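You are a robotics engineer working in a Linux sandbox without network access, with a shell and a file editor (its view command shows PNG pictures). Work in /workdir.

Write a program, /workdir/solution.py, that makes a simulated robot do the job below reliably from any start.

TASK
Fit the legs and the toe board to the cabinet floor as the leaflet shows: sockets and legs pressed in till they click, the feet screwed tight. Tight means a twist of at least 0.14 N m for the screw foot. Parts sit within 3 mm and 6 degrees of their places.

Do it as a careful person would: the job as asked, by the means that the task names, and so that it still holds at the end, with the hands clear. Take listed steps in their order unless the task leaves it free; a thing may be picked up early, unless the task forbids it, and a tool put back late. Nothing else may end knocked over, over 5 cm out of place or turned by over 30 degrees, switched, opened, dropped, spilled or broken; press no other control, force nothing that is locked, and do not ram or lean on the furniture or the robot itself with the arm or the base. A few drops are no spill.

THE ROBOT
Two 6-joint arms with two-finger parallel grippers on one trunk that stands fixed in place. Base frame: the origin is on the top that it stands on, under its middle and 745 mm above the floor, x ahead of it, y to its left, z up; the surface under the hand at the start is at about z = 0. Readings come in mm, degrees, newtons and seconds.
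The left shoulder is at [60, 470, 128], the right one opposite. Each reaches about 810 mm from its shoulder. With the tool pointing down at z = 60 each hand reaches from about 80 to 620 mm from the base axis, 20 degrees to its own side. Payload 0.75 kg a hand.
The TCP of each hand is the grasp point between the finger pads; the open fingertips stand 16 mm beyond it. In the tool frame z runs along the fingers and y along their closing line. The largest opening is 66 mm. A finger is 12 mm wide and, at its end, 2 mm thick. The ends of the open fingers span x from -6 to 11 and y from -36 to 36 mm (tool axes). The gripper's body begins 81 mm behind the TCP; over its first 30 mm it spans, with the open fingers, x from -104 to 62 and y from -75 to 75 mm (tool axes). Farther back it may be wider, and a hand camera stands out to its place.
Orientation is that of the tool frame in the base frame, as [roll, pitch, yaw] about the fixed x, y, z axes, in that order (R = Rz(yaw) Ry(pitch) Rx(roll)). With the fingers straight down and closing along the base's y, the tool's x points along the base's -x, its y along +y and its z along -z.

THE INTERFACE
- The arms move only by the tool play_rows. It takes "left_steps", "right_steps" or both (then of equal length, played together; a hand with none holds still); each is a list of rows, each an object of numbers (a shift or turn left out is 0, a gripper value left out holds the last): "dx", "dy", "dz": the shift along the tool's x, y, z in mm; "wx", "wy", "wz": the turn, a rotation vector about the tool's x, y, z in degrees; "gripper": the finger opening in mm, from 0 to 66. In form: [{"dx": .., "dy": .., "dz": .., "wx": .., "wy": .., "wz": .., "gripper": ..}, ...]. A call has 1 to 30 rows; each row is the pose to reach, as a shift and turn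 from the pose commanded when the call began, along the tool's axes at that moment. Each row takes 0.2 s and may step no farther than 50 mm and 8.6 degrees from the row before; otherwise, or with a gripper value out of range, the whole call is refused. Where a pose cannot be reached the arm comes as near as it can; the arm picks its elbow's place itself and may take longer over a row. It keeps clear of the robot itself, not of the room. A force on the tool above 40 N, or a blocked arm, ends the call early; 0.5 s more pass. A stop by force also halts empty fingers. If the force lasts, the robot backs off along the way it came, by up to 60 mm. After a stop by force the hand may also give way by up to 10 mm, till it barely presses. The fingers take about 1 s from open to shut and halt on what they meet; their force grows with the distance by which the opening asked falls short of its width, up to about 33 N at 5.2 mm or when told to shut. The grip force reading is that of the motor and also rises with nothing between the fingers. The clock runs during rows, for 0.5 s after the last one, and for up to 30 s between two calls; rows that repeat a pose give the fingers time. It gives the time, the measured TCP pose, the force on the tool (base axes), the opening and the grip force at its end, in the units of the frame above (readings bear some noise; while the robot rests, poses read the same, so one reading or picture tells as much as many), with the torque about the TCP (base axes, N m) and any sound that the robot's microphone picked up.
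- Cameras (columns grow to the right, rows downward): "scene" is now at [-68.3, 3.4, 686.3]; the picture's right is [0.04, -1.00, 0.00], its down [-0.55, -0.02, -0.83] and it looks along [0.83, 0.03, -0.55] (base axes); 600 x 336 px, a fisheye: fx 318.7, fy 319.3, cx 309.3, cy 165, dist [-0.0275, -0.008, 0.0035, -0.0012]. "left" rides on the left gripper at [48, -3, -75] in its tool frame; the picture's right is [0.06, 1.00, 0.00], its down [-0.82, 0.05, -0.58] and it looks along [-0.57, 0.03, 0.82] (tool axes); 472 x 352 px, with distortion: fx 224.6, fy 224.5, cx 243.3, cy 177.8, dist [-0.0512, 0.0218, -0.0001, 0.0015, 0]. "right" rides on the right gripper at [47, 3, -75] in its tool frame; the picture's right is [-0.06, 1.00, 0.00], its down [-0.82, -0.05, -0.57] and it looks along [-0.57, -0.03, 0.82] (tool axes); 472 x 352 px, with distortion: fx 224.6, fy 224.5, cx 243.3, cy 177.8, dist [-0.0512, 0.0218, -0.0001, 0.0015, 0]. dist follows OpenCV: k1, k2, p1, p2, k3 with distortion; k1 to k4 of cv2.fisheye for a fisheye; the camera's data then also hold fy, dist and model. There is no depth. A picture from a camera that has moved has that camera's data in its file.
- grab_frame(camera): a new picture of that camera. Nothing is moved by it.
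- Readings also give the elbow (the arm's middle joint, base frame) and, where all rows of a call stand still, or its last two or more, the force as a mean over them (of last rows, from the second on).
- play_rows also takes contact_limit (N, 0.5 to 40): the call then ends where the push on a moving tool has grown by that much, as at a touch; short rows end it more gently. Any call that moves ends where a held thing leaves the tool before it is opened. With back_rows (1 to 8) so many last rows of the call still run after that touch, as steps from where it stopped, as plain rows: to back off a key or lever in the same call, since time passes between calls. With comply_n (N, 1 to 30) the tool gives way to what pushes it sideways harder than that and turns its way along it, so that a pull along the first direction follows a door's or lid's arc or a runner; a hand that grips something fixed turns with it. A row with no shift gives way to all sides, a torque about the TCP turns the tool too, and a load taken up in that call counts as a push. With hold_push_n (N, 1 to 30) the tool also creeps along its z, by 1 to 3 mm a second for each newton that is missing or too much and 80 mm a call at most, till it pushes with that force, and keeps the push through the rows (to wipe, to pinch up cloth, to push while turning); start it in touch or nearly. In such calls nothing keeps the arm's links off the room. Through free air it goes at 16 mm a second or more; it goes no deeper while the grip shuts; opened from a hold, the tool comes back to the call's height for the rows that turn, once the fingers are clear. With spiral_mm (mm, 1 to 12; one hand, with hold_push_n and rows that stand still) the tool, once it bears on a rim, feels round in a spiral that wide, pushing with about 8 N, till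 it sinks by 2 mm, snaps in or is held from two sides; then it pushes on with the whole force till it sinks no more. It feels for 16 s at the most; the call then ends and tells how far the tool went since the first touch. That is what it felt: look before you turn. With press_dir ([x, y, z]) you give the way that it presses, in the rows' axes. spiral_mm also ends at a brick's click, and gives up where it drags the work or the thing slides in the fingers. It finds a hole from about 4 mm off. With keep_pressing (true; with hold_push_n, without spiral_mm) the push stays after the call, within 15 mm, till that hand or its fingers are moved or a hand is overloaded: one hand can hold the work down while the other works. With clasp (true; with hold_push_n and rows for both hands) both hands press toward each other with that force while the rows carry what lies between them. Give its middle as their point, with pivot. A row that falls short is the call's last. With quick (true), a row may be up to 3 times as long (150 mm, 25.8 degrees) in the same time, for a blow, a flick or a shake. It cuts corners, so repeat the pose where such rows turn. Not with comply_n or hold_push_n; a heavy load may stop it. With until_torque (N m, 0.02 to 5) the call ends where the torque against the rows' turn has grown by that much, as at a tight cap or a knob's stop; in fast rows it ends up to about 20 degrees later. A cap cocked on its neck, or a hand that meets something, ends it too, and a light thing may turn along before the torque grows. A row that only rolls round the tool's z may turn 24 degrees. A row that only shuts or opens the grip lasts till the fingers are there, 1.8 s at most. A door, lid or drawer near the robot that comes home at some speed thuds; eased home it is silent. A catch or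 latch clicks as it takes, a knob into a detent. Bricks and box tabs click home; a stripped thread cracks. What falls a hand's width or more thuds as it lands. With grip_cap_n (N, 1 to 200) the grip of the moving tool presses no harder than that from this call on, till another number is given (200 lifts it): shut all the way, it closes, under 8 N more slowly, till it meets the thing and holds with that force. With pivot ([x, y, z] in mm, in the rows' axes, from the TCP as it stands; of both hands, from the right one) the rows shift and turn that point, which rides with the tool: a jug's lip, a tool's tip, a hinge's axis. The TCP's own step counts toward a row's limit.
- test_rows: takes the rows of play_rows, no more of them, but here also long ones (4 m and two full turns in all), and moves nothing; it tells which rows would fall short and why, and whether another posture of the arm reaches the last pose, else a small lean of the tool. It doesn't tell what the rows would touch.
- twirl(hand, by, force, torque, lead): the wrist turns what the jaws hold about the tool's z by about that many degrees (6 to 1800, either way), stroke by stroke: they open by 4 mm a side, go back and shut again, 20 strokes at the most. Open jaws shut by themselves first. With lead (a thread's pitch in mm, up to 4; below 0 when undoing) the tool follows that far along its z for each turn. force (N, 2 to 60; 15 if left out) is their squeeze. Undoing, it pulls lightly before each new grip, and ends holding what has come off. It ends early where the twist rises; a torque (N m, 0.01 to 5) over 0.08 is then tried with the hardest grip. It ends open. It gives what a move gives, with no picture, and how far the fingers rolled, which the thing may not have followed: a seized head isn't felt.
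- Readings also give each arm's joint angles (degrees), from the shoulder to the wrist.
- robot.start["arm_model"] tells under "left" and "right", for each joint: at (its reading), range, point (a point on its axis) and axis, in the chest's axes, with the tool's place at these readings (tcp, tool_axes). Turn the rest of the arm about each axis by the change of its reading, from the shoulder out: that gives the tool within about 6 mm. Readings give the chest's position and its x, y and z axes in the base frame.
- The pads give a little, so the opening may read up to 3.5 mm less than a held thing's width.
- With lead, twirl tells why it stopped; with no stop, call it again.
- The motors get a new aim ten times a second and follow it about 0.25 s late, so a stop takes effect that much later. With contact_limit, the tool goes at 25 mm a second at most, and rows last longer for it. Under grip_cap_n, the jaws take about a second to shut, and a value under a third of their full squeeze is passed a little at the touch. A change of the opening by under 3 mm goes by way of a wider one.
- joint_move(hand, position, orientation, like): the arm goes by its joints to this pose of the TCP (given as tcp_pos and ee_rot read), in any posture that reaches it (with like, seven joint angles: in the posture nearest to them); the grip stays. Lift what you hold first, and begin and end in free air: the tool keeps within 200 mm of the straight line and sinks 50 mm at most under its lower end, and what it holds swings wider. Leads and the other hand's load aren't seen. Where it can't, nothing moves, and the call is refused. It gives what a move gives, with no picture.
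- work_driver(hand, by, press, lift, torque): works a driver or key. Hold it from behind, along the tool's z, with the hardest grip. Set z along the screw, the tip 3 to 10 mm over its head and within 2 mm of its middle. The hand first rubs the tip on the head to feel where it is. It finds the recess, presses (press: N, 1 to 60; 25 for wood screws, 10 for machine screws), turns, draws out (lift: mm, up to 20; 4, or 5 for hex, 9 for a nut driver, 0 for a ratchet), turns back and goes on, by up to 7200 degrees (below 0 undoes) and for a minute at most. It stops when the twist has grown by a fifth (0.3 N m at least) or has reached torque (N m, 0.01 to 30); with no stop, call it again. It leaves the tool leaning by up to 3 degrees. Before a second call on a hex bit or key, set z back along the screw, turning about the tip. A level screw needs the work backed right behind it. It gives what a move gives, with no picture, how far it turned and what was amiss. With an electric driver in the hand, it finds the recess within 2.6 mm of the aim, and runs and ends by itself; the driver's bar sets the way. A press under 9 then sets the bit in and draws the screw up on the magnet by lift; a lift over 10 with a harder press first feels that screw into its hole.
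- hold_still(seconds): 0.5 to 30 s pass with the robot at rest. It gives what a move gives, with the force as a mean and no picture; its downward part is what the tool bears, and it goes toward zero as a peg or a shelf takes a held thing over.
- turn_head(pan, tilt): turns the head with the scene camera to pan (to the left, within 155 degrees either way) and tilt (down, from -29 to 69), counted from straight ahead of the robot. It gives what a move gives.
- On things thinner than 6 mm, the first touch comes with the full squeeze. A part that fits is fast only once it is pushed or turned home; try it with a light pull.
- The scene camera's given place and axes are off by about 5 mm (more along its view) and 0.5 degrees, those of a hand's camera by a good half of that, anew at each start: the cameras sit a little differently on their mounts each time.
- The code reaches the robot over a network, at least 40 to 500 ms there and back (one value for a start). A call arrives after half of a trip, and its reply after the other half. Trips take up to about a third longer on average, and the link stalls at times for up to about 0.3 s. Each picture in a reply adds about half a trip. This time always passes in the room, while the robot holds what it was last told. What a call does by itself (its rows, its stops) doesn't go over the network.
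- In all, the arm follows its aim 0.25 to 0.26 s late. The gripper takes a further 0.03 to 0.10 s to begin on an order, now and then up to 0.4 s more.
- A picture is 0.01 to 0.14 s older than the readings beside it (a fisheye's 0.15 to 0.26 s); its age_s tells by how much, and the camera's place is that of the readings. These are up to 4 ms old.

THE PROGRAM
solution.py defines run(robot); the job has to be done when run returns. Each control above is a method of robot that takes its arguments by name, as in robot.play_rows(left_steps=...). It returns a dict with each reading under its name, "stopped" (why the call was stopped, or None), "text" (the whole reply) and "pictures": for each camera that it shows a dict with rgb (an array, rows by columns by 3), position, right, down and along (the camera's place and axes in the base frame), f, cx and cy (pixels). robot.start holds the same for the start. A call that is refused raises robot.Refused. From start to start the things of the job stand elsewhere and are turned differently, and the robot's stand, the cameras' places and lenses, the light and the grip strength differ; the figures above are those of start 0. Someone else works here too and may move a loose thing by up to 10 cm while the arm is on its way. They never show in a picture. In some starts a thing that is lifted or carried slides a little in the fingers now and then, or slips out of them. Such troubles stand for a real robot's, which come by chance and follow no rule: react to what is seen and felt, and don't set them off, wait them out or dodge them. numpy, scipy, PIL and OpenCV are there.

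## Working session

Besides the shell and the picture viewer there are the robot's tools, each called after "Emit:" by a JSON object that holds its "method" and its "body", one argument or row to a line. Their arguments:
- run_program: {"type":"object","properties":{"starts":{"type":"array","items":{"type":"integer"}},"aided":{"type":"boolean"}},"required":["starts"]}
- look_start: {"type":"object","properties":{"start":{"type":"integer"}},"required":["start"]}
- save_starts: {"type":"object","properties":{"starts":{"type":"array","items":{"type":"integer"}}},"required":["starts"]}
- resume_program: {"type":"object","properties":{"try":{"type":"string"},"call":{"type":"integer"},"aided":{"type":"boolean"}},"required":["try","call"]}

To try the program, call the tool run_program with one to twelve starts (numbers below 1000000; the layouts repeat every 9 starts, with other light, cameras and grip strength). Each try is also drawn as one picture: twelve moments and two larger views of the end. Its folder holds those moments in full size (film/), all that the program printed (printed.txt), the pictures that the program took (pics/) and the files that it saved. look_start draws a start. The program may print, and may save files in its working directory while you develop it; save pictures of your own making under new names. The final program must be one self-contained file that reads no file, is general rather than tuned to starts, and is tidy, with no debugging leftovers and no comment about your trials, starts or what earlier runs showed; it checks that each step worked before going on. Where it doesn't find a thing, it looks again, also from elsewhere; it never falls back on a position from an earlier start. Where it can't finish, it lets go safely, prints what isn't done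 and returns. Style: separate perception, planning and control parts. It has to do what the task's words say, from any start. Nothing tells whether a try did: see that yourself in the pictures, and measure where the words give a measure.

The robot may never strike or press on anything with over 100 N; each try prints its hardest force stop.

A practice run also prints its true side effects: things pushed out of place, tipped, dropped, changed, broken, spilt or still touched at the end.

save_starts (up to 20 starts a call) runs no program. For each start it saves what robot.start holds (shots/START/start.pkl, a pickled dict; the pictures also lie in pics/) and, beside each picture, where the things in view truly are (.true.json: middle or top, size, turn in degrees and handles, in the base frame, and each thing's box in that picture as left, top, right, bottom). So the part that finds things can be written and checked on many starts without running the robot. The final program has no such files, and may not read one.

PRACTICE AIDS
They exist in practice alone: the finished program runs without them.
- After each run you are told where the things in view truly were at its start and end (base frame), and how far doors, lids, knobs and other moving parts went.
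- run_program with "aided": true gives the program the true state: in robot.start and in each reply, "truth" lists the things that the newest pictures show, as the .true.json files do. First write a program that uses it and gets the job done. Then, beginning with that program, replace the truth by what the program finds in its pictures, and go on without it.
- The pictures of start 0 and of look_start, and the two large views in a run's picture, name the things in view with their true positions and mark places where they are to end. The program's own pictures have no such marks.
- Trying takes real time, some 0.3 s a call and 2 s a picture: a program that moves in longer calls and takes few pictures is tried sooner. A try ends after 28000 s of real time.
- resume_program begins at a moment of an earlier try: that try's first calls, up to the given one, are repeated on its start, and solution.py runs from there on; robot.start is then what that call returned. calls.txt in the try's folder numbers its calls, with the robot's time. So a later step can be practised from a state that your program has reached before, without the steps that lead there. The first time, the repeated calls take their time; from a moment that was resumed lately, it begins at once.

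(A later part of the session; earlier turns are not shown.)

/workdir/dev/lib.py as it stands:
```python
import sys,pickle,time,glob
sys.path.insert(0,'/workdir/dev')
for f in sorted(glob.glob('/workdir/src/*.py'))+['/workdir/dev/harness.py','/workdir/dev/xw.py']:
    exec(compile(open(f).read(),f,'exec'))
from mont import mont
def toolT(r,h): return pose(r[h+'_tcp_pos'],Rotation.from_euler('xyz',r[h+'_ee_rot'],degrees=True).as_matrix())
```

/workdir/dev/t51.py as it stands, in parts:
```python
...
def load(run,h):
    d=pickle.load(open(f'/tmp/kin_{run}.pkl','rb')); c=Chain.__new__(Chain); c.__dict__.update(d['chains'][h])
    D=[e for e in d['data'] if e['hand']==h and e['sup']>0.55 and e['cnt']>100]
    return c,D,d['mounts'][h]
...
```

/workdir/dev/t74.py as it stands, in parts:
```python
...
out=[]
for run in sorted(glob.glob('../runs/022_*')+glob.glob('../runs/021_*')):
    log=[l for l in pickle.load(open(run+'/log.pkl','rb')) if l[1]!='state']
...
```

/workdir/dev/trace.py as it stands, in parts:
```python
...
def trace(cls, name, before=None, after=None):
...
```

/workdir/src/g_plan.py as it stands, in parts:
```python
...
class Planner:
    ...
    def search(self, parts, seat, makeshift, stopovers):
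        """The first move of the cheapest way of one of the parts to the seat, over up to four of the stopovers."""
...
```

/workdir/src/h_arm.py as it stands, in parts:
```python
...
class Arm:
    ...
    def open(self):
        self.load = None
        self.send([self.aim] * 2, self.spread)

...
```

Emit:
{"method": "run_program", "body": {
  "starts": [768,769,770,771,772,773,774,775,776,777,778,779],
  "aided": true
}}

```text
start 768: the program ran to its end; ended at 1108 s after 505 calls; force stops 0; side effects: none; picture: runs/028_start768/film.png
truly, at the start (base frame, mm): toe clip middle [439.0, -150.0, 31.0], turned 90.0 degrees; toe clip middle [439.0, -235.0, 31.0], turned 90.0 degrees; short toe board middle [520.0, 435.0, 52.0], turned 180.0 degrees; leg socket middle [635.0, -150.0, 33.0], turned 90.0 degrees; cabinet leg middle [637.0, 280.0, 46.0], turned 90.0 degrees; screw foot middle [637.0, 358.0, 32.0], turned 90.0 degrees; leg socket middle [550.0, -150.0, 33.0], turned 90.0 degrees; cabinet leg middle [559.0, 280.0, 46.0], turned 90.0 degrees; screw foot middle [559.0, 358.0, 32.0], turned 90.0 degrees; leg socket middle [635.0, -235.0, 33.0], turned 90.0 degrees; cabinet leg middle [481.0, 280.0, 46.0], turned 90.0 degrees; screw foot middle [481.0, 358.0, 32.0], turned 90.0 degrees; leg socket middle [550.0, -235.0, 33.0], turned 90.0 degrees; cabinet leg middle [403.0, 280.0, 46.0], turned 90.0 degrees; screw foot middle [403.0, 358.0, 32.0], turned 90.0 degrees; legs leaflet middle [176.0, -11.0, 133.0], turned 89.0 degrees
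truly, at the end (base frame, mm): toe clip middle [440.0, -150.0, 31.0], turned 90.0 degrees; toe clip middle [439.0, -235.0, 31.0], turned 90.0 degrees; short toe board middle [520.0, 435.0, 52.0], turned 180.0 degrees; leg socket middle [606.0, -35.0, 38.0], turned 71.0 degrees; cabinet leg middle [606.0, 175.0, 68.0], turned 77.0 degrees; screw foot middle [606.0, 175.0, 102.0], turned 36.0 degrees; leg socket middle [605.0, 175.0, 38.0], turned 136.0 degrees; cabinet leg middle [606.0, -34.0, 70.0], turned -71.0 degrees; screw foot middle [559.0, 358.0, 32.0], turned 90.0 degrees; leg socket middle [635.0, -235.0, 33.0], turned 90.0 degrees; cabinet leg middle [481.0, 280.0, 46.0], turned 90.0 degrees; screw foot middle [481.0, 358.0, 32.0], turned 90.0 degrees; leg socket middle [550.0, -235.0, 33.0], turned 90.0 degrees; cabinet leg middle [403.0, 280.0, 46.0], turned 90.0 degrees; screw foot middle [606.0, -34.0, 103.0], turned -11.0 degrees; cabinet floor panel middle [520.0, 70.0, 21.0], turned 90.0 degrees
margin 3 6 16.0 True
margin 2 5 16.0 True
cpu 22 time 1107.7 calls 505

start 769: the program ran to its end; ended at 1040 s after 541 calls; force stops 0; side effects: none; picture: runs/028_start769/film.png
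truly, at the start (base frame, mm): toe clip middle [439.0, -150.0, 31.0], turned 90.0 degrees; toe clip middle [439.0, -235.0, 31.0], turned 90.0 degrees; short toe board middle [520.0, 435.0, 52.0], turned -180.0 degrees; leg socket middle [635.0, -150.0, 33.0], turned 90.0 degrees; cabinet leg middle [637.0, 280.0, 46.0], turned 90.0 degrees; screw foot middle [637.0, 358.0, 32.0], turned 90.0 degrees; leg socket middle [550.0, -150.0, 33.0], turned 90.0 degrees; cabinet leg middle [559.0, 280.0, 46.0], turned 90.0 degrees; screw foot middle [559.0, 358.0, 32.0], turned 90.0 degrees; leg socket middle [635.0, -235.0, 33.0], turned 90.0 degrees; cabinet leg middle [481.0, 280.0, 46.0], turned 90.0 degrees; screw foot middle [481.0, 358.0, 32.0], turned 90.0 degrees; leg socket middle [550.0, -235.0, 33.0], turned 90.0 degrees; cabinet leg middle [403.0, 280.0, 46.0], turned 90.0 degrees; screw foot middle [403.0, 358.0, 32.0], turned 90.0 degrees; legs leaflet middle [179.0, 61.0, 133.0], turned 88.0 degrees
truly, at the end (base frame, mm): toe clip middle [439.0, -150.0, 31.0], turned 90.0 degrees; toe clip middle [439.0, -235.0, 31.0], turned 90.0 degrees; short toe board middle [520.0, 435.0, 52.0], turned 180.0 degrees; leg socket middle [635.0, -150.0, 33.0], turned 90.0 degrees; cabinet leg middle [637.0, 280.0, 46.0], turned 90.0 degrees; screw foot middle [607.0, 174.0, 103.0], turned -105.0 degrees; leg socket middle [550.0, -150.0, 33.0], turned 90.0 degrees; cabinet leg middle [605.0, -35.0, 69.0], turned -54.0 degrees; screw foot middle [559.0, 358.0, 32.0], turned 90.0 degrees; leg socket middle [605.0, -35.0, 38.0], turned 74.0 degrees; cabinet leg middle [606.0, 175.0, 70.0], turned -65.0 degrees; screw foot middle [481.0, 358.0, 32.0], turned 90.0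 degrees; leg socket middle [606.0, 175.0, 38.0], turned 4.0 degrees; cabinet leg middle [403.0, 280.0, 46.0], turned 90.0 degrees; screw foot middle [605.0, -35.0, 103.0], turned -14.0 degrees; cabinet floor panel middle [521.0, 70.0, 21.0], turned 90.0 degrees
margin 3 -5 16.0 True
margin 2 8 16.0 True
cpu 22 time 1040.0 calls 541

start 770: the program ran to its end; ended at 1132 s after 571 calls; force stops 0; side effects: none; picture: runs/028_start770/film.png
truly, at the start (base frame, mm): toe clip middle [439.0, -150.0, 31.0], turned 90.0 degrees; toe clip middle [439.0, -235.0, 31.0], turned 90.0 degrees; short toe board middle [520.0, 435.0, 52.0], turned 180.0 degrees; leg socket middle [635.0, -150.0, 33.0], turned 90.0 degrees; cabinet leg middle [637.0, 280.0, 46.0], turned 90.0 degrees; screw foot middle [637.0, 358.0, 32.0], turned 90.0 degrees; leg socket middle [550.0, -150.0, 33.0], turned 90.0 degrees; cabinet leg middle [559.0, 280.0, 46.0], turned 90.0 degrees; screw foot middle [559.0, 358.0, 32.0], turned 90.0 degrees; leg socket middle [635.0, -235.0, 33.0], turned 90.0 degrees; cabinet leg middle [481.0, 280.0, 46.0], turned 90.0 degrees; screw foot middle [481.0, 358.0, 32.0], turned 90.0 degrees; leg socket middle [550.0, -235.0, 33.0], turned 90.0 degrees; cabinet leg middle [403.0, 280.0, 46.0], turned 90.0 degrees; screw foot middle [403.0, 358.0, 32.0], turned 90.0 degrees; legs leaflet middle [170.0, 123.0, 133.0], turned 93.0 degrees
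truly, at the end (base frame, mm): toe clip middle [439.0, -150.0, 31.0], turned 90.0 degrees; toe clip middle [439.0, -235.0, 31.0], turned 90.0 degrees; short toe board middle [520.0, 435.0, 52.0], turned 180.0 degrees; leg socket middle [635.0, -150.0, 33.0], turned 90.0 degrees; cabinet leg middle [606.0, -33.0, 70.0], turned -100.0 degrees; screw foot middle [604.0, 176.0, 103.0], turned -51.0 degrees; leg socket middle [604.0, 176.0, 38.0], turned 63.0 degrees; cabinet leg middle [604.0, 176.0, 70.0], turned -5.0 degrees; screw foot middle [559.0, 358.0, 32.0], turned 90.0 degrees; leg socket middle [605.0, -34.0, 39.0], turned -109.0 degrees; cabinet leg middle [481.0, 280.0, 46.0], turned 90.0 degrees; screw foot middle [481.0, 358.0, 32.0], turned 90.0 degrees; leg socket middle [550.0, -235.0, 33.0], turned 90.0 degrees; cabinet leg middle [403.0, 280.0, 46.0], turned 90.0 degrees; screw foot middle [607.0, -32.0, 104.0], turned 163.0 degrees; cabinet floor panel middle [519.0, 71.0, 21.0], turned 90.0 degrees
margin 3 10 16.0 True
margin 2 -7 16.0 True
cpu 33 time 1132.3 calls 571

start 771: the program ran to its end; ended at 1187 s after 602 calls; force stops 0; side effects: none; picture: runs/028_start771/film.png
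truly, at the start (base frame, mm): toe clip middle [439.0, -150.0, 31.0], turned 90.0 degrees; toe clip middle [439.0, -235.0, 31.0], turned 90.0 degrees; short toe board middle [520.0, 435.0, 52.0], turned -180.0 degrees; leg socket middle [635.0, -150.0, 33.0], turned 90.0 degrees; cabinet leg middle [637.0, 280.0, 46.0], turned 90.0 degrees; screw foot middle [637.0, 358.0, 32.0], turned 90.0 degrees; leg socket middle [550.0, -150.0, 33.0], turned 90.0 degrees; cabinet leg middle [559.0, 280.0, 46.0], turned 90.0 degrees; screw foot middle [559.0, 358.0, 32.0], turned 90.0 degrees; leg socket middle [635.0, -235.0, 33.0], turned 90.0 degrees; cabinet leg middle [481.0, 280.0, 46.0], turned 90.0 degrees; screw foot middle [481.0, 358.0, 32.0], turned 90.0 degrees; leg socket middle [550.0, -235.0, 33.0], turned 90.0 degrees; cabinet leg middle [403.0, 280.0, 46.0], turned 90.0 degrees; screw foot middle [403.0, 358.0, 32.0], turned 90.0 degrees
truly, at the end (base frame, mm): toe clip middle [440.0, -150.0, 31.0], turned 90.0 degrees; toe clip middle [440.0, -235.0, 31.0], turned 90.0 degrees; short toe board middle [520.0, 435.0, 52.0], turned -180.0 degrees; leg socket middle [606.0, -34.0, 38.0], turned -127.0 degrees; cabinet leg middle [637.0, 280.0, 46.0], turned 90.0 degrees; screw foot middle [607.0, -33.0, 104.0], turned 113.0 degrees; leg socket middle [550.0, -150.0, 33.0], turned 90.0 degrees; cabinet leg middle [606.0, 175.0, 69.0], turned 96.0 degrees; screw foot middle [606.0, 175.0, 103.0], turned 66.0 degrees; leg socket middle [606.0, 176.0, 38.0], turned -177.0 degrees; cabinet leg middle [607.0, -34.0, 70.0], turned -174.0 degrees; screw foot middle [481.0, 358.0, 32.0], turned 90.0 degrees; leg socket middle [550.0, -235.0, 33.0], turned 90.0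 degrees; cabinet leg middle [403.0, 280.0, 46.0], turned 90.0 degrees; screw foot middle [403.0, 358.0, 32.0], turned 90.0 degrees; cabinet floor panel middle [521.0, 71.0, 21.0], turned 90.0 degrees
margin 3 10 16.0 True
margin 2 5 16.0 True
cpu 52 time 1186.6 calls 602

start 772: the program ran to its end; ended at 1040 s after 491 calls; force stops 0; side effects: none; picture: runs/028_start772/film.png
truly, at the start (base frame, mm): toe clip middle [439.0, -150.0, 31.0], turned 90.0 degrees; toe clip middle [439.0, -235.0, 31.0], turned 90.0 degrees; short toe board middle [520.0, 435.0, 52.0], turned 180.0 degrees; leg socket middle [635.0, -150.0, 33.0], turned 90.0 degrees; cabinet leg middle [637.0, 280.0, 46.0], turned 90.0 degrees; screw foot middle [637.0, 358.0, 32.0], turned 90.0 degrees; leg socket middle [550.0, -150.0, 33.0], turned 90.0 degrees; cabinet leg middle [559.0, 280.0, 46.0], turned 90.0 degrees; screw foot middle [559.0, 358.0, 32.0], turned 90.0 degrees; leg socket middle [635.0, -235.0, 33.0], turned 90.0 degrees; cabinet leg middle [481.0, 280.0, 46.0], turned 90.0 degrees; screw foot middle [481.0, 358.0, 32.0], turned 90.0 degrees; leg socket middle [550.0, -235.0, 33.0], turned 90.0 degrees; cabinet leg middle [403.0, 280.0, 46.0], turned 90.0 degrees; screw foot middle [403.0, 358.0, 32.0], turned 90.0 degrees; legs leaflet middle [173.0, 137.0, 133.0], turned 91.0 degrees
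truly, at the end (base frame, mm): toe clip middle [440.0, -150.0, 31.0], turned 90.0 degrees; toe clip middle [440.0, -235.0, 31.0], turned 90.0 degrees; short toe board middle [520.0, 435.0, 52.0], turned 180.0 degrees; leg socket middle [606.0, -34.0, 38.0], turned 48.0 degrees; cabinet leg middle [637.0, 280.0, 46.0], turned 90.0 degrees; screw foot middle [637.0, 358.0, 32.0], turned 90.0 degrees; leg socket middle [550.0, -150.0, 33.0], turned 90.0 degrees; cabinet leg middle [606.0, -34.0, 68.0], turned -117.0 degrees; screw foot middle [474.0, 177.0, 103.0], turned 167.0 degrees; leg socket middle [475.0, 176.0, 38.0], turned -21.0 degrees; cabinet leg middle [475.0, 176.0, 70.0], turned -108.0 degrees; screw foot middle [481.0, 358.0, 32.0], turned 90.0 degrees; leg socket middle [550.0, -235.0, 33.0], turned 90.0 degrees; cabinet leg middle [403.0, 280.0, 46.0], turned 90.0 degrees; screw foot middle [607.0, -33.0, 102.0], turned -56.0 degrees; cabinet floor panel middle [520.0, 71.0, 21.0], turned 90.0 degrees
margin 3 7 16.0 True
margin 0 -10 16.0 True
cpu 22 time 1039.7 calls 491

start 773: the program ran to its end; ended at 1243 s after 510 calls; force stops 0; side effects: none; picture: runs/028_start773/film.png
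truly, at the start (base frame, mm): toe clip middle [439.0, -150.0, 31.0], turned 90.0 degrees; toe clip middle [439.0, -235.0, 31.0], turned 90.0 degrees; short toe board middle [520.0, 435.0, 52.0], turned 180.0 degrees; leg socket middle [635.0, -150.0, 33.0], turned 90.0 degrees; cabinet leg middle [637.0, 280.0, 46.0], turned 90.0 degrees; screw foot middle [637.0, 358.0, 32.0], turned 90.0 degrees; leg socket middle [550.0, -150.0, 33.0], turned 90.0 degrees; cabinet leg middle [559.0, 280.0, 46.0], turned 90.0 degrees; screw foot middle [559.0, 358.0, 32.0], turned 90.0 degrees; leg socket middle [635.0, -235.0, 33.0], turned 90.0 degrees; cabinet leg middle [481.0, 280.0, 46.0], turned 90.0 degrees; screw foot middle [481.0, 358.0, 32.0], turned 90.0 degrees; leg socket middle [550.0, -235.0, 33.0], turned 90.0 degrees; cabinet leg middle [403.0, 280.0, 46.0], turned 90.0 degrees; screw foot middle [403.0, 358.0, 32.0], turned 90.0 degrees
truly, at the end (base frame, mm): toe clip middle [440.0, -150.0, 31.0], turned 90.0 degrees; toe clip middle [440.0, -235.0, 31.0], turned 90.0 degrees; short toe board middle [520.0, 435.0, 52.0], turned 180.0 degrees; leg socket middle [606.0, -34.0, 38.0], turned 97.0 degrees; cabinet leg middle [637.0, 280.0, 46.0], turned 90.0 degrees; screw foot middle [473.0, 178.0, 103.0], turned -179.0 degrees; leg socket middle [475.0, 176.0, 39.0], turned -83.0 degrees; cabinet leg middle [559.0, 280.0, 46.0], turned 90.0 degrees; screw foot middle [559.0, 358.0, 32.0], turned 90.0 degrees; leg socket middle [635.0, -235.0, 33.0], turned 90.0 degrees; cabinet leg middle [474.0, 177.0, 69.0], turned -121.0 degrees; screw foot middle [481.0, 358.0, 32.0], turned 90.0 degrees; leg socket middle [550.0, -235.0, 33.0], turned 90.0 degrees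; cabinet leg middle [606.0, -34.0, 70.0], turned -46.0 degrees; screw foot middle [607.0, -33.0, 103.0], turned -92.0 degrees; cabinet floor panel middle [520.0, 71.0, 21.0], turned 90.0 degrees
margin 3 6 16.0 True
margin 0 -10 16.0 False
cpu 21 time 1242.7 calls 510

start 774: the program ran to its end; ended at 1119 s after 531 calls; force stops 0; side effects: none; picture: runs/028_start774/film.png
truly, at the start (base frame, mm): toe clip middle [439.0, -150.0, 31.0], turned 90.0 degrees; toe clip middle [439.0, -235.0, 31.0], turned 90.0 degrees; short toe board middle [520.0, 435.0, 52.0], turned 180.0 degrees; leg socket middle [635.0, -150.0, 33.0], turned 90.0 degrees; cabinet leg middle [637.0, 280.0, 46.0], turned 90.0 degrees; screw foot middle [637.0, 358.0, 32.0], turned 90.0 degrees; leg socket middle [550.0, -150.0, 33.0], turned 90.0 degrees; cabinet leg middle [559.0, 280.0, 46.0], turned 90.0 degrees; screw foot middle [559.0, 358.0, 32.0], turned 90.0 degrees; leg socket middle [635.0, -235.0, 33.0], turned 90.0 degrees; cabinet leg middle [481.0, 280.0, 46.0], turned 90.0 degrees; screw foot middle [481.0, 358.0, 32.0], turned 90.0 degrees; leg socket middle [550.0, -235.0, 33.0], turned 90.0 degrees; cabinet leg middle [403.0, 280.0, 46.0], turned 90.0 degrees; screw foot middle [403.0, 358.0, 32.0], turned 90.0 degrees; legs leaflet middle [174.0, 25.0, 133.0], turned 90.0 degrees
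truly, at the end (base frame, mm): toe clip middle [439.0, -150.0, 31.0], turned 90.0 degrees; toe clip middle [439.0, -235.0, 31.0], turned 90.0 degrees; short toe board middle [520.0, 435.0, 52.0], turned 180.0 degrees; leg socket middle [635.0, -150.0, 33.0], turned 90.0 degrees; cabinet leg middle [475.0, -35.0, 70.0], turned 117.0 degrees; screw foot middle [605.0, 175.0, 102.0], turned 9.0 degrees; leg socket middle [605.0, 174.0, 38.0], turned 111.0 degrees; cabinet leg middle [559.0, 280.0, 46.0], turned 90.0 degrees; screw foot middle [475.0, -35.0, 103.0], turned 72.0 degrees; leg socket middle [635.0, -235.0, 33.0], turned 90.0 degrees; cabinet leg middle [605.0, 175.0, 68.0], turned 53.0 degrees; screw foot middle [481.0, 358.0, 32.0], turned 90.0 degrees; leg socket middle [475.0, -35.0, 38.0], turned -7.0 degrees; cabinet leg middle [403.0, 280.0, 46.0], turned 90.0 degrees; screw foot middle [403.0, 358.0, 32.0], turned 90.0 degrees; cabinet floor panel middle [520.0, 69.0, 21.0], turned 90.0 degrees
margin 2 6 16.0 True
margin 1 10 16.0 False
cpu 21 time 1118.9 calls 531

start 775: the program ran to its end; ended at 1004 s after 493 calls; force stops 0; side effects: none; picture: runs/028_start775/film.png
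truly, at the start (base frame, mm): toe clip middle [439.0, -150.0, 31.0], turned 90.0 degrees; toe clip middle [439.0, -235.0, 31.0], turned 90.0 degrees; short toe board middle [520.0, 435.0, 52.0], turned 180.0 degrees; leg socket middle [635.0, -150.0, 33.0], turned 90.0 degrees; cabinet leg middle [637.0, 280.0, 46.0], turned 90.0 degrees; screw foot middle [637.0, 358.0, 32.0], turned 90.0 degrees; leg socket middle [550.0, -150.0, 33.0], turned 90.0 degrees; cabinet leg middle [559.0, 280.0, 46.0], turned 90.0 degrees; screw foot middle [559.0, 358.0, 32.0], turned 90.0 degrees; leg socket middle [635.0, -235.0, 33.0], turned 90.0 degrees; cabinet leg middle [481.0, 280.0, 46.0], turned 90.0 degrees; screw foot middle [481.0, 358.0, 32.0], turned 90.0 degrees; leg socket middle [550.0, -235.0, 33.0], turned 90.0 degrees; cabinet leg middle [403.0, 280.0, 46.0], turned 90.0 degrees; screw foot middle [403.0, 358.0, 32.0], turned 90.0 degrees; legs leaflet middle [176.0, 58.0, 133.0], turned 93.0 degrees
truly, at the end (base frame, mm): toe clip middle [439.0, -150.0, 31.0], turned 90.0 degrees; toe clip middle [439.0, -235.0, 31.0], turned 90.0 degrees; short toe board middle [520.0, 435.0, 52.0], turned 180.0 degrees; leg socket middle [635.0, -150.0, 33.0], turned 90.0 degrees; cabinet leg middle [604.0, 175.0, 69.0], turned 67.0 degrees; screw foot middle [474.0, -36.0, 103.0], turned -101.0 degrees; leg socket middle [474.0, -36.0, 38.0], turned 26.0 degrees; cabinet leg middle [474.0, -36.0, 70.0], turned -71.0 degrees; screw foot middle [604.0, 175.0, 103.0], turned 27.0 degrees; leg socket middle [635.0, -235.0, 33.0], turned 90.0 degrees; cabinet leg middle [481.0, 280.0, 46.0], turned 90.0 degrees; screw foot middle [481.0, 358.0, 32.0], turned 90.0 degrees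; leg socket middle [604.0, 175.0, 38.0], turned 138.0 degrees; cabinet leg middle [403.0, 280.0, 46.0], turned 90.0 degrees; screw foot middle [403.0, 358.0, 32.0], turned 90.0 degrees; cabinet floor panel middle [519.0, 70.0, 21.0], turned 90.0 degrees
margin 2 -6 16.0 True
margin 1 -7 16.0 True
cpu 23 time 1004.0 calls 493

start 776: the program ran to its end; ended at 1180 s after 554 calls; force stops 0; side effects: none; picture: runs/028_start776/film.png
truly, at the start (base frame, mm): toe clip middle [439.0, -150.0, 31.0], turned 90.0 degrees; toe clip middle [439.0, -235.0, 31.0], turned 90.0 degrees; short toe board middle [520.0, 435.0, 52.0], turned -180.0 degrees; leg socket middle [635.0, -150.0, 33.0], turned 90.0 degrees; cabinet leg middle [637.0, 280.0, 46.0], turned 90.0 degrees; screw foot middle [637.0, 358.0, 32.0], turned 90.0 degrees; leg socket middle [550.0, -150.0, 33.0], turned 90.0 degrees; cabinet leg middle [559.0, 280.0, 46.0], turned 90.0 degrees; screw foot middle [559.0, 358.0, 32.0], turned 90.0 degrees; leg socket middle [635.0, -235.0, 33.0], turned 90.0 degrees; cabinet leg middle [481.0, 280.0, 46.0], turned 90.0 degrees; screw foot middle [481.0, 358.0, 32.0], turned 90.0 degrees; leg socket middle [550.0, -235.0, 33.0], turned 90.0 degrees; cabinet leg middle [403.0, 280.0, 46.0], turned 90.0 degrees; screw foot middle [403.0, 358.0, 32.0], turned 90.0 degrees; legs leaflet middle [177.0, 20.0, 133.0], turned 89.0 degrees
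truly, at the end (base frame, mm): toe clip middle [439.0, -150.0, 31.0], turned 90.0 degrees; toe clip middle [439.0, -235.0, 31.0], turned 90.0 degrees; short toe board middle [520.0, 435.0, 52.0], turned 180.0 degrees; leg socket middle [635.0, -150.0, 33.0], turned 90.0 degrees; cabinet leg middle [604.0, 177.0, 70.0], turned 10.0 degrees; screw foot middle [603.0, 177.0, 104.0], turned -30.0 degrees; leg socket middle [550.0, -150.0, 33.0], turned 90.0 degrees; cabinet leg middle [606.0, -33.0, 69.0], turned -123.0 degrees; screw foot middle [559.0, 358.0, 32.0], turned 90.0 degrees; leg socket middle [605.0, -34.0, 38.0], turned 15.0 degrees; cabinet leg middle [481.0, 280.0, 46.0], turned 90.0 degrees; screw foot middle [481.0, 358.0, 32.0], turned 90.0 degrees; leg socket middle [604.0, 176.0, 38.0], turned 78.0 degrees; cabinet leg middle [403.0, 280.0, 46.0], turned 90.0 degrees; screw foot middle [606.0, -33.0, 102.0], turned -51.0 degrees; cabinet floor panel middle [520.0, 71.0, 21.0], turned 90.0 degrees
margin 3 7 16.0 True
margin 2 -7 16.0 True
cpu 22 time 1179.9 calls 554

start 777: the program ran to its end; ended at 1070 s after 540 calls; force stops 0; side effects: none; picture: runs/028_start777/film.png
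truly, at the start (base frame, mm): toe clip middle [439.0, -150.0, 31.0], turned 90.0 degrees; toe clip middle [439.0, -235.0, 31.0], turned 90.0 degrees; short toe board middle [520.0, 435.0, 52.0], turned -180.0 degrees; leg socket middle [635.0, -150.0, 33.0], turned 90.0 degrees; cabinet leg middle [637.0, 280.0, 46.0], turned 90.0 degrees; screw foot middle [637.0, 358.0, 32.0], turned 90.0 degrees; leg socket middle [550.0, -150.0, 33.0], turned 90.0 degrees; cabinet leg middle [559.0, 280.0, 46.0], turned 90.0 degrees; screw foot middle [559.0, 358.0, 32.0], turned 90.0 degrees; leg socket middle [635.0, -235.0, 33.0], turned 90.0 degrees; cabinet leg middle [481.0, 280.0, 46.0], turned 90.0 degrees; screw foot middle [481.0, 358.0, 32.0], turned 90.0 degrees; leg socket middle [550.0, -235.0, 33.0], turned 90.0 degrees; cabinet leg middle [403.0, 280.0, 46.0], turned 90.0 degrees; screw foot middle [403.0, 358.0, 32.0], turned 90.0 degrees; legs leaflet middle [176.0, -11.0, 133.0], turned 89.0 degrees
truly, at the end (base frame, mm): toe clip middle [439.0, -150.0, 31.0], turned 90.0 degrees; toe clip middle [439.0, -235.0, 31.0], turned 90.0 degrees; short toe board middle [520.0, 435.0, 52.0], turned 180.0 degrees; leg socket middle [604.0, -35.0, 38.0], turned 132.0 degrees; cabinet leg middle [604.0, 176.0, 69.0], turned 42.0 degrees; screw foot middle [604.0, 176.0, 103.0], turned -33.0 degrees; leg socket middle [604.0, 175.0, 38.0], turned 110.0 degrees; cabinet leg middle [604.0, -35.0, 70.0], turned -6.0 degrees; screw foot middle [559.0, 358.0, 32.0], turned 90.0 degrees; leg socket middle [635.0, -235.0, 33.0], turned 90.0 degrees; cabinet leg middle [481.0, 280.0, 46.0], turned 90.0 degrees; screw foot middle [481.0, 358.0, 32.0], turned 90.0 degrees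; leg socket middle [550.0, -235.0, 33.0], turned 90.0 degrees; cabinet leg middle [403.0, 280.0, 46.0], turned 90.0 degrees; screw foot middle [603.0, -35.0, 103.0], turned 64.0 degrees; cabinet floor panel middle [519.0, 70.0, 21.0], turned 90.0 degrees
margin 3 -5 16.0 True
margin 2 -6 16.0 True
cpu 35 time 1070.4 calls 540

start 778: the program ran to its end; ended at 1120 s after 505 calls; force stops 0; side effects: none; picture: runs/028_start778/film.png
truly, at the start (base frame, mm): toe clip middle [439.0, -150.0, 31.0], turned 90.0 degrees; toe clip middle [439.0, -235.0, 31.0], turned 90.0 degrees; short toe board middle [520.0, 435.0, 52.0], turned 180.0 degrees; leg socket middle [635.0, -150.0, 33.0], turned 90.0 degrees; cabinet leg middle [637.0, 280.0, 46.0], turned 90.0 degrees; screw foot middle [637.0, 358.0, 32.0], turned 90.0 degrees; leg socket middle [550.0, -150.0, 33.0], turned 90.0 degrees; cabinet leg middle [559.0, 280.0, 46.0], turned 90.0 degrees; screw foot middle [559.0, 358.0, 32.0], turned 90.0 degrees; leg socket middle [635.0, -235.0, 33.0], turned 90.0 degrees; cabinet leg middle [481.0, 280.0, 46.0], turned 90.0 degrees; screw foot middle [481.0, 358.0, 32.0], turned 90.0 degrees; leg socket middle [550.0, -235.0, 33.0], turned 90.0 degrees; cabinet leg middle [403.0, 280.0, 46.0], turned 90.0 degrees; screw foot middle [403.0, 358.0, 32.0], turned 90.0 degrees; legs leaflet middle [179.0, 61.0, 133.0], turned 88.0 degrees
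truly, at the end (base frame, mm): toe clip middle [440.0, -150.0, 31.0], turned 90.0 degrees; toe clip middle [440.0, -235.0, 31.0], turned 90.0 degrees; short toe board middle [520.0, 435.0, 52.0], turned 180.0 degrees; leg socket middle [475.0, 174.0, 38.0], turned -96.0 degrees; cabinet leg middle [637.0, 280.0, 46.0], turned 90.0 degrees; screw foot middle [473.0, -36.0, 103.0], turned 145.0 degrees; leg socket middle [474.0, -36.0, 39.0], turned -124.0 degrees; cabinet leg middle [474.0, -36.0, 69.0], turned 175.0 degrees; screw foot middle [477.0, 172.0, 103.0], turned 148.0 degrees; leg socket middle [635.0, -235.0, 33.0], turned 90.0 degrees; cabinet leg middle [481.0, 280.0, 46.0], turned 90.0 degrees; screw foot middle [481.0, 358.0, 32.0], turned 90.0 degrees; leg socket middle [550.0, -235.0, 33.0], turned 90.0 degrees; cabinet leg middle [476.0, 173.0, 69.0], turned -137.0 degrees; screw foot middle [403.0, 358.0, 32.0], turned 90.0 degrees; cabinet floor panel middle [520.0, 69.0, 21.0], turned 90.0 degrees
margin 1 -10 16.0 False
margin 0 10 16.0 False
cpu 22 time 1119.7 calls 505

start 779: the program ran to its end; ended at 913 s after 447 calls; force stops 0; side effects: none; picture: runs/028_start779/film.png
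truly, at the start (base frame, mm): toe clip middle [439.0, -150.0, 31.0], turned 90.0 degrees; toe clip middle [439.0, -235.0, 31.0], turned 90.0 degrees; short toe board middle [520.0, 435.0, 52.0], turned -180.0 degrees; leg socket middle [635.0, -150.0, 33.0], turned 90.0 degrees; cabinet leg middle [637.0, 280.0, 46.0], turned 90.0 degrees; screw foot middle [637.0, 358.0, 32.0], turned 90.0 degrees; leg socket middle [550.0, -150.0, 33.0], turned 90.0 degrees; cabinet leg middle [559.0, 280.0, 46.0], turned 90.0 degrees; screw foot middle [559.0, 358.0, 32.0], turned 90.0 degrees; leg socket middle [635.0, -235.0, 33.0], turned 90.0 degrees; cabinet leg middle [481.0, 280.0, 46.0], turned 90.0 degrees; screw foot middle [481.0, 358.0, 32.0], turned 90.0 degrees; leg socket middle [550.0, -235.0, 33.0], turned 90.0 degrees; cabinet leg middle [403.0, 280.0, 46.0], turned 90.0 degrees; screw foot middle [403.0, 358.0, 32.0], turned 90.0 degrees; legs leaflet middle [170.0, 123.0, 133.0], turned 93.0 degrees
truly, at the end (base frame, mm): toe clip middle [439.0, -150.0, 31.0], turned 90.0 degrees; toe clip middle [439.0, -235.0, 31.0], turned 90.0 degrees; short toe board middle [520.0, 435.0, 52.0], turned 180.0 degrees; leg socket middle [474.0, 175.0, 38.0], turned 150.0 degrees; cabinet leg middle [474.0, -36.0, 69.0], turned 15.0 degrees; screw foot middle [474.0, -36.0, 103.0], turned -3.0 degrees; leg socket middle [474.0, -35.0, 38.0], turned 75.0 degrees; cabinet leg middle [474.0, 175.0, 68.0], turned 90.0 degrees; screw foot middle [473.0, 175.0, 102.0], turned 14.0 degrees; leg socket middle [635.0, -235.0, 33.0], turned 90.0 degrees; cabinet leg middle [481.0, 280.0, 46.0], turned 90.0 degrees; screw foot middle [481.0, 358.0, 32.0], turned 90.0 degrees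; leg socket middle [550.0, -235.0, 33.0], turned 90.0 degrees; cabinet leg middle [403.0, 280.0, 46.0], turned 90.0 degrees; screw foot middle [403.0, 358.0, 32.0], turned 90.0 degrees; cabinet floor panel middle [519.0, 70.0, 21.0], turned 90.0 degrees
margin 1 -7 16.0 True
margin 0 -6 16.0 True
cpu 21 time 913.4 calls 447
```

```bash
cd /workdir; cat > dev/t77.py <<'EOF'
import re,glob,sys
for f in sorted(glob.glob(f'/workdir/runs/{sys.argv[1]}*/trace.txt')):
    o=''
    for l in open(f):
        m=re.search(r'tighten ==== foot (\d)',l)
        if m:
            if o: print(o)
            o=f[-13:-10]+' h'+m[1]
        m=re.search(r'wrench> \[(\d+), \d+\] grip (\d) twist (\S+) .*?(foot-leg (\S+) .*)?$',l)
        if m: o+=(f' t{m[1]} ({m[3]})' if m[2]=='0' and '(' not in o else f'({m[3]})' if m[2]=='0' else f' {m[3]}')+(f'@{m[5]}' if m[5] and (m[2]=='1') else '')+('POP' if 'pop' in l else '')
        m=re.search(r'FURTHER.*-> .*foot-leg (\S+)',l)
        if m: o+=' => '+m[1]
        if '!!' in l: o+=' !!'+l.split('!!')[1].strip()[:70]
    print(o)
EOF
python3 dev/t77.py 028
```

```text
768 h3 t39 (0.04)(0.11) 0.31@70 0.32@60 0.31@60 0.32@60 0.31@60 => 60
768 h2 t19 (0.05)(0.05) 0.26@-39 0.28@-41 0.25@-41 0.21@-41 0.22@-41 => -41
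769 h3 t40 (0.15)(0.17) 0.27@45 0.15@41 0.34@40 0.27@40 0.11@41 0.32@41 0.27@41 => 40
769 h2 t21 (0.05)(0.09) 0.32@-40 0.34@-40 0.30@-41 0.23@-40 0.25@-40 => -40
770 h3 t40 (-0.04)(0.03) 0.36@-91 0.37@-98 0.36@-98 0.38@-98 0.36@-98 => -98
770 h2 t15 (0.02)(0.02) 0.24@-38 0.30@-46 0.24@-46 0.26@-46 0.28@-46 => -45
771 h3 t36 (0.11)(-0.13) 0.18@-52 0.13@-68 0.24@-73 0.00@-74 0.22@-74 0.28@-74 => -73
771 h2 t19 (-0.05)(0.05) 0.32@-29 0.23@-29 0.22@-29 0.28@-30 0.26@-29 => -30
772 h3 t39 (0.00)(0.12) 0.24@75 0.25@63 0.23@62 0.24@61 0.33@61 => 62
772 h0 t0 (0.02)(-0.03) 0.20@-74 0.26@-85 0.26@-85 0.27@-85 0.32@-85 => -84
773 h3 t40 (0.12)(0.05) 0.30@-30 0.33@-46 0.29@-46 0.38@-46 0.32@-46 => -46
773 h0 t0 (0.03)(0.03) 0.20@-47 0.30@-58 0.30@-58 0.25@-58 0.25@-58 => -57
774 h2 t19 (0.00)(0.05) 0.21@-30 0.25@-44 0.22@-45 0.21@-44 0.27@-44 => -44
774 h1 t14 (0.04)(0.02) 0.18@-31 0.28@-44 0.22@-44 0.31@-44 0.05@-45POP 0.11@-45POP 0.11@-44POP => -44
775 h2 t18 (0.01)(0.05) 0.22@-40 0.27@-40 0.22@-41 0.24@-41 0.21@-40 => -41
775 h1 t14 (0.04)(0.03) 0.24@-31 0.29@-31 0.30@-31 0.19@-30 0.28@-31 => -30
776 h3 t42 (-0.02)(0.16) 0.39@76 0.31@73 0.35@73 0.30@73 0.36@73 => 73
776 h2 t20 (0.06)(0.07) 0.25@-38 0.28@-40 0.25@-40 0.17@-40 0.27@-40 => -39
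777 h3 t39 (0.15)(0.16) 0.29@75 0.32@69 0.33@69 0.31@70 0.38@70 => 69
777 h2 t19 (0.03)(0.05) 0.19@-62 0.29@-75 0.27@-75 0.32@-74 0.31@-75 => -75
778 h1 t14 (0.02)(0.00) 0.26@-24 0.24@-30 0.23@-30 0.24@-30 0.28@-30 => -30
778 h0 t0 (0.01)(0.02) 0.21@-64 0.25@-76 0.30@-75 0.29@-75 0.28@-75 => -75
779 h1 t14 (0.02)(0.01) 0.25@-16 0.24@-18 0.22@-18 0.30@-18 0.24@-18 => -18
779 h0 t0 (0.05)(0.03) 0.21@-65 0.22@-76 0.21@-75 0.25@-75 0.24@-76 => -75
```

```bash
cd /workdir; grep -n -B12 -A3 -m1 "pop" <(awk '/tighten ==== foot 1/{on=1} on' runs/028_start774/trace.txt) | sed -E 's/ +/ /g; s/clip nan//' | cut -c1-170; cd dev; sed -i "s/glob.glob('..\/runs\/022_\*')+glob.glob('..\/runs\/021_\*')/glob.glob('..\/runs\/'+sys.argv[1]+'*')/" t74.py; export OMP_NUM_THREADS=1; python3 t74.py 028; cat > t78.py <<'EOF'
import pickle,numpy as np,sys
np.set_printoptions(precision=2,suppress=True,linewidth=220)
D=pickle.load(open('/tmp/calls.pkl','rb'))
for d in D:
    if d['run'].endswith(sys.argv[1]) and int(sys.argv[2])<=d['n']<=int(sys.argv[3]):
        print(d['n'],len(d['aims'])-1,'p',d['p'].round(1),'w',d['w'],'F',d['F'],'q',np.degrees(d['q'][[1,2,4]]),'e',np.degrees(d['q']-d['aims'][-1]),d['heard'] or '')
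EOF
```

```text
33- 384 846 wrench> [14, 15] grip 1 twist 0.18 miss [1.5 1.2 8. ] ['snap']leg 53 foot-leg -31 leg-soc -38  foot [475.0, -35.0, 102.0]
34- 385 847 settle> [ 0.8 0.6 -1.8]
35- 387 852 wrench> miss [ 0.8 0.7 -1.7] F [ 1.1 0.5 19.1] M [-0.04 -0.04 0.28] tw 0.28
36- 391 858 wrench> [14, 15] grip 1 twist 0.28 miss [1.6 0.9 6.8] ['snap']leg 36 foot-leg -44 leg-soc -39  foot [475.0, -35.0, 102.0]
37- 392 859 settle> [ 0.4 -0.4 -0.6]
38- 394 864 wrench> miss [ 0.4 0.2 -0.9] F [ 3.3 3.4 22.3] M [-0.36 0.36 0.22] tw 0.22
39- 398 870 wrench> [14, 15] grip 1 twist 0.22 miss [0.4 1.5 8.9] ['snap']leg 6 foot-leg -44 leg-soc -38  foot [474.0, -35.0, 102.0]
40- 401 874 settle> [-0.2 -0.1 -1.9]
41- 403 878 wrench> miss [-0.3 -0.7 -2. ] F [-5.1 -6.7 17.2] M [0.19 0.09 0.31] tw 0.31
42- 407 884 wrench> [14, 15] grip 1 twist 0.31 miss [1.2 0.9 4.2] ['snap']leg -25 foot-leg -44 leg-soc -39  foot [474.0, -35.0, 102.0]
43- 408 885 settle> [ 0.8 -0. 0.2]
44- 410 890 wrench> miss [ 0.1 -2. -0. ] F [ 4. 4.7 18.2] M [-0.09 0.2 0.05] tw 0.05
45: 414 896 wrench> [14, 15] grip 1 twist 0.05 miss [1.1 1.2 6.6] ['snap', 'pop']leg -56 foot-leg -45 leg-soc -69  foot [475.0, -36.0, 102.0]
46- 415 898 settle> [ 0.1 0.1 -2.2]
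47- 417 903 wrench> miss [ 1.1 -1.1 -2.2] F [-4.9 -5.4 16.7] M [ 0.06 -0.06 0.11] tw 0.11
48- 421 908 wrench> [14, 15] grip 1 twist 0.11 miss [0.9 0.9 9.1] ['snap', 'pop']leg -87 foot-leg -45 leg-soc -99  foot [475.0, -35.0, 103.0]
5532
```

```bash
cd /workdir/dev; python3 t78.py 774 372 421
```

```text
372 13 p [478.  -39.3 109.8] w 64.2 F [3.1 2.6 2.4] q [45.81 40.4  80.81] e [ 0.13  0.62  0.47  0.07 -0.03  0.08] 
373 10 p [476.  -37.1 112.4] w 64.2 F [ 4.7  4.7 -2.1] q [44.89 41.65 79.6 ] e [-0.06  2.05  0.6  -0.11 -0.03 -0.18] 
375 13 p [477.  -38.2 108.6] w 64.2 F [-4.5 -5.3 -1.1] q [45.3  41.59 79.77] e [ 0.2   0.7   0.57 -0.36 -0.2   0.02] 
376 10 p [478.4 -35.7 118. ] w 64.2 F [ 3.4  4.  -2.7] q [44.77 40.96 79.49] e [-0.04  1.92  0.78  0.02 -0.14 -0.24] 
378 2 p [477.3 -36.8 112.5] w 64.2 F [14.8 14.4  2.3] q [44.1  43.24 77.89] e [ 0.06  1.92  0.72 -0.07 -0.16 -0.23] 
379 2 p [476.6 -36.2 112.7] w 44.6 F [4.2 3.8 1. ] q [44.05 43.28 77.86] e [-0.09  1.87  0.76  0.11 -0.18 -0.21] 
380 13 p [476.6 -37.4 110.9] w 44.6 F [-2.1 -3.7 18.6] q [44.22 43.31 78.16] e [ 0.02 -1.46 -0.57  0.26 -0.43  1.71] 
381 4 p [476.6 -37.4 111.1] w 44.6 F [4.1 4.7 0.2] q [44.17 43.37 78.1 ] e [ 0.03  1.35  0.74 -0.14  0.    0.05] 
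382 2 p [476.2 -37.6 111.6] w 63.7 F [-8.8 -8.9 -3.1] q [44.18 43.24 78.35] e [-0.    1.37  0.61 -0.09  0.26  0.01] 
383 10 p [478.  -35.4 119.9] w 63.7 F [5.5 6.3 0. ] q [44.55 41.03 79.43] e [-0.09  1.7   0.86  0.07 -0.2  -0.24] 
385 2 p [477.3 -36.  110.1] w 63.7 F [14.5 13.5  1.3] q [44.22 43.47 77.5 ] e [-0.09  2.05  0.57  0.12 -0.2  -0.35] 
386 2 p [476.5 -35.7 110.5] w 45.1 F [12.6 12.6 -0.3] q [44.12 43.58 77.5 ] e [-0.19  1.95  0.67  0.2  -0.2  -0.27] 
387 13 p [477.  -36.6 109.2] w 45.0 F [ 1.1  0.5 19.1] q [44.39 43.34 77.88] e [ 0.12 -1.36 -0.85  0.03 -0.35  1.9 ] 
388 4 p [477.  -36.5 109.4] w 45.0 F [6.7 9.2 2.5] q [44.44 43.19 77.99] e [-0.02  1.47  0.54 -0.01  0.17 -0.11] 
389 2 p [476.8 -36.8 109.7] w 64.0 F [-7.7 -8.3 -2.6] q [44.47 43.06 78.22] e [-0.03  1.5   0.41  0.04  0.4  -0.13] 
390 10 p [478.1 -35.7 118.7] w 64.0 F [14.2 14.9  2.1] q [44.56 41.21 79.32] e [-0.09  1.72  1.01  0.16 -0.36 -0.16] 
392 2 p [476.9 -37.  111.3] w 64.0 F [13.5 13.1  1.6] q [44.41 42.82 78.36] e [-0.03  2.18  0.24  0.14  0.35 -0.23] 
393 2 p [476.3 -36.  111.3] w 45.4 F [ 7.5  9.2 -0.4] q [44.28 43.11 78.03] e [-0.1   2.05  0.52  0.02  0.02 -0.25] 
394 13 p [476.5 -37.  110. ] w 45.4 F [ 3.3  3.4 22.3] q [44.56 42.83 78.53] e [-0.02 -1.36 -0.9   0.37 -0.26  1.56] 
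395 4 p [476.5 -37.  110.3] w 45.4 F [-10.2 -12.2  -4.1] q [44.62 42.64 78.71] e [ 0.03  1.47  0.5  -0.13  0.23 -0.14] 
396 2 p [476.2 -37.3 110.5] w 64.5 F [-8.3 -9.6 -3.8] q [44.65 42.52 78.92] e [ 0.02  1.51  0.38 -0.09  0.45 -0.15] 
397 10 p [476.9 -35.2 120.8] w 64.5 F [8.  6.4 1.1] q [44.57 40.77 79.82] e [-0.25  1.73  0.56  0.3   0.08 -0.28] 
399 2 p [476.9 -36.4 108.8] w 64.5 F [14.6 15.5  2.7] q [44.39 43.36 77.74] e [-0.21  2.04  0.57  0.23 -0.04 -0.21] 
400 6 p [476.3 -36.6 114.9] w 64.5 F [12.4 13.4  2.6] q [44.98 41.01 80.01] e [-0.14  2.12  0.09  0.12  0.18 -0.19] 
401 2 p [476.3 -36.7 110. ] w 64.5 F [14.8 15.8  2.6] q [44.99 41.92 79.2 ] e [-0.14  2.09  0.5   0.11 -0.12 -0.08] 
402 2 p [475.7 -37.1 110.4] w 45.4 F [-5.3 -5.3 -5. ] q [44.89 42.02 79.31] e [-0.16  1.99  0.6   0.11 -0.01  0.01] 
403 13 p [475.8 -38.  109. ] w 45.4 F [-5.1 -6.7 17.2] q [44.86 42.37 79.26] e [ 0.05 -1.65 -0.31  0.1  -0.79  1.54] 
404 4 p [476.  -37.8 109.2] w 45.4 F [ 0.5  1.4 -0.1] q [44.94 42.19 79.35] e [ 0.02  1.49  0.51 -0.07  0.15 -0.26] 
405 2 p [476.  -37.7 109.3] w 64.5 F [ 1.3  0.8 -0.3] q [44.93 42.18 79.32] e [ 0.04  1.48  0.5  -0.17  0.12 -0.22] 
406 10 p [477.7 -35.8 116.1] w 64.5 F [ 9.7  9.3 -0.3] q [44.76 41.3  79.32] e [-0.15  1.91  1.02  0.27 -0.4  -0.33] 
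408 2 p [477.3 -36.7 112.1] w 64.5 F [15.5 15.3  2.9] q [44.32 42.86 78.19] e [-0.1   1.95  0.93  0.28 -0.43 -0.38] 
409 2 p [476.1 -36.8 117.9] w 45.0 F [-5.7 -5.6 -4.8] q [44.02 42.34 78.94] e [-0.14  1.65  0.41  0.21  0.33 -0.17] pop
410 13 p [476.1 -39.2 110.9] w 45.0 F [ 4.   4.7 18.2] q [44.41 42.87 79.04] e [ 0.12 -1.24 -0.14  0.18 -0.66  0.54] 
411 4 p [476.2 -39.  111.3] w 45.0 F [12.  12.8  5. ] q [44.37 42.87 78.97] e [-0.02  1.37  0.69 -0.01 -0.01 -0.31] 
412 2 p [475.8 -39.4 112.1] w 64.0 F [-7.8 -8.7 -4.1] q [44.31 42.82 79.17] e [-0.    1.31  0.64 -0.06  0.19 -0.28] 
413 10 p [477.6 -35.4 118.5] w 64.0 F [-2.2 -0.7 -3.2] q [44.66 41.05 79.49] e [-0.14  1.82  0.77  0.16 -0.23 -0.33] 
415 2 p [476.7 -36.6 109.7] w 64.0 F [15.2 15.6  2.1] q [44.32 43.31 77.87] e [-0.14  2.04  0.77  0.17 -0.25 -0.23] 
416 2 p [477.  -36.4 109.9] w 44.6 F [14.3 14.2  1.8] q [44.2  43.53 77.59] e [-0.11  1.91  0.99  0.13 -0.54 -0.18] 
417 13 p [477.2 -38.4 108.7] w 44.6 F [-4.9 -5.4 16.7] q [44.12 43.9  77.7 ] e [ 0.2  -1.71 -0.31 -0.03 -0.64  0.71] 
418 4 p [477.  -38.  110.6] w 44.6 F [-3.1 -3.1 -0.2] q [44.12 43.54 78.01] e [-0.08  1.41  0.33  0.06  0.36  0.13] 
419 2 p [477.1 -37.8 111.6] w 63.7 F [-5.7 -6.1 -3.7] q [44.07 43.48 78.  ] e [-0.07  1.36  0.27  0.01  0.35  0.16] 
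420 10 p [477.4 -35.7 121. ] w 63.7 F [-4.7 -3.8 -4.4] q [44.61 40.67 79.93] e [-0.13  1.76  0.37  0.16  0.21 -0.37] 
```

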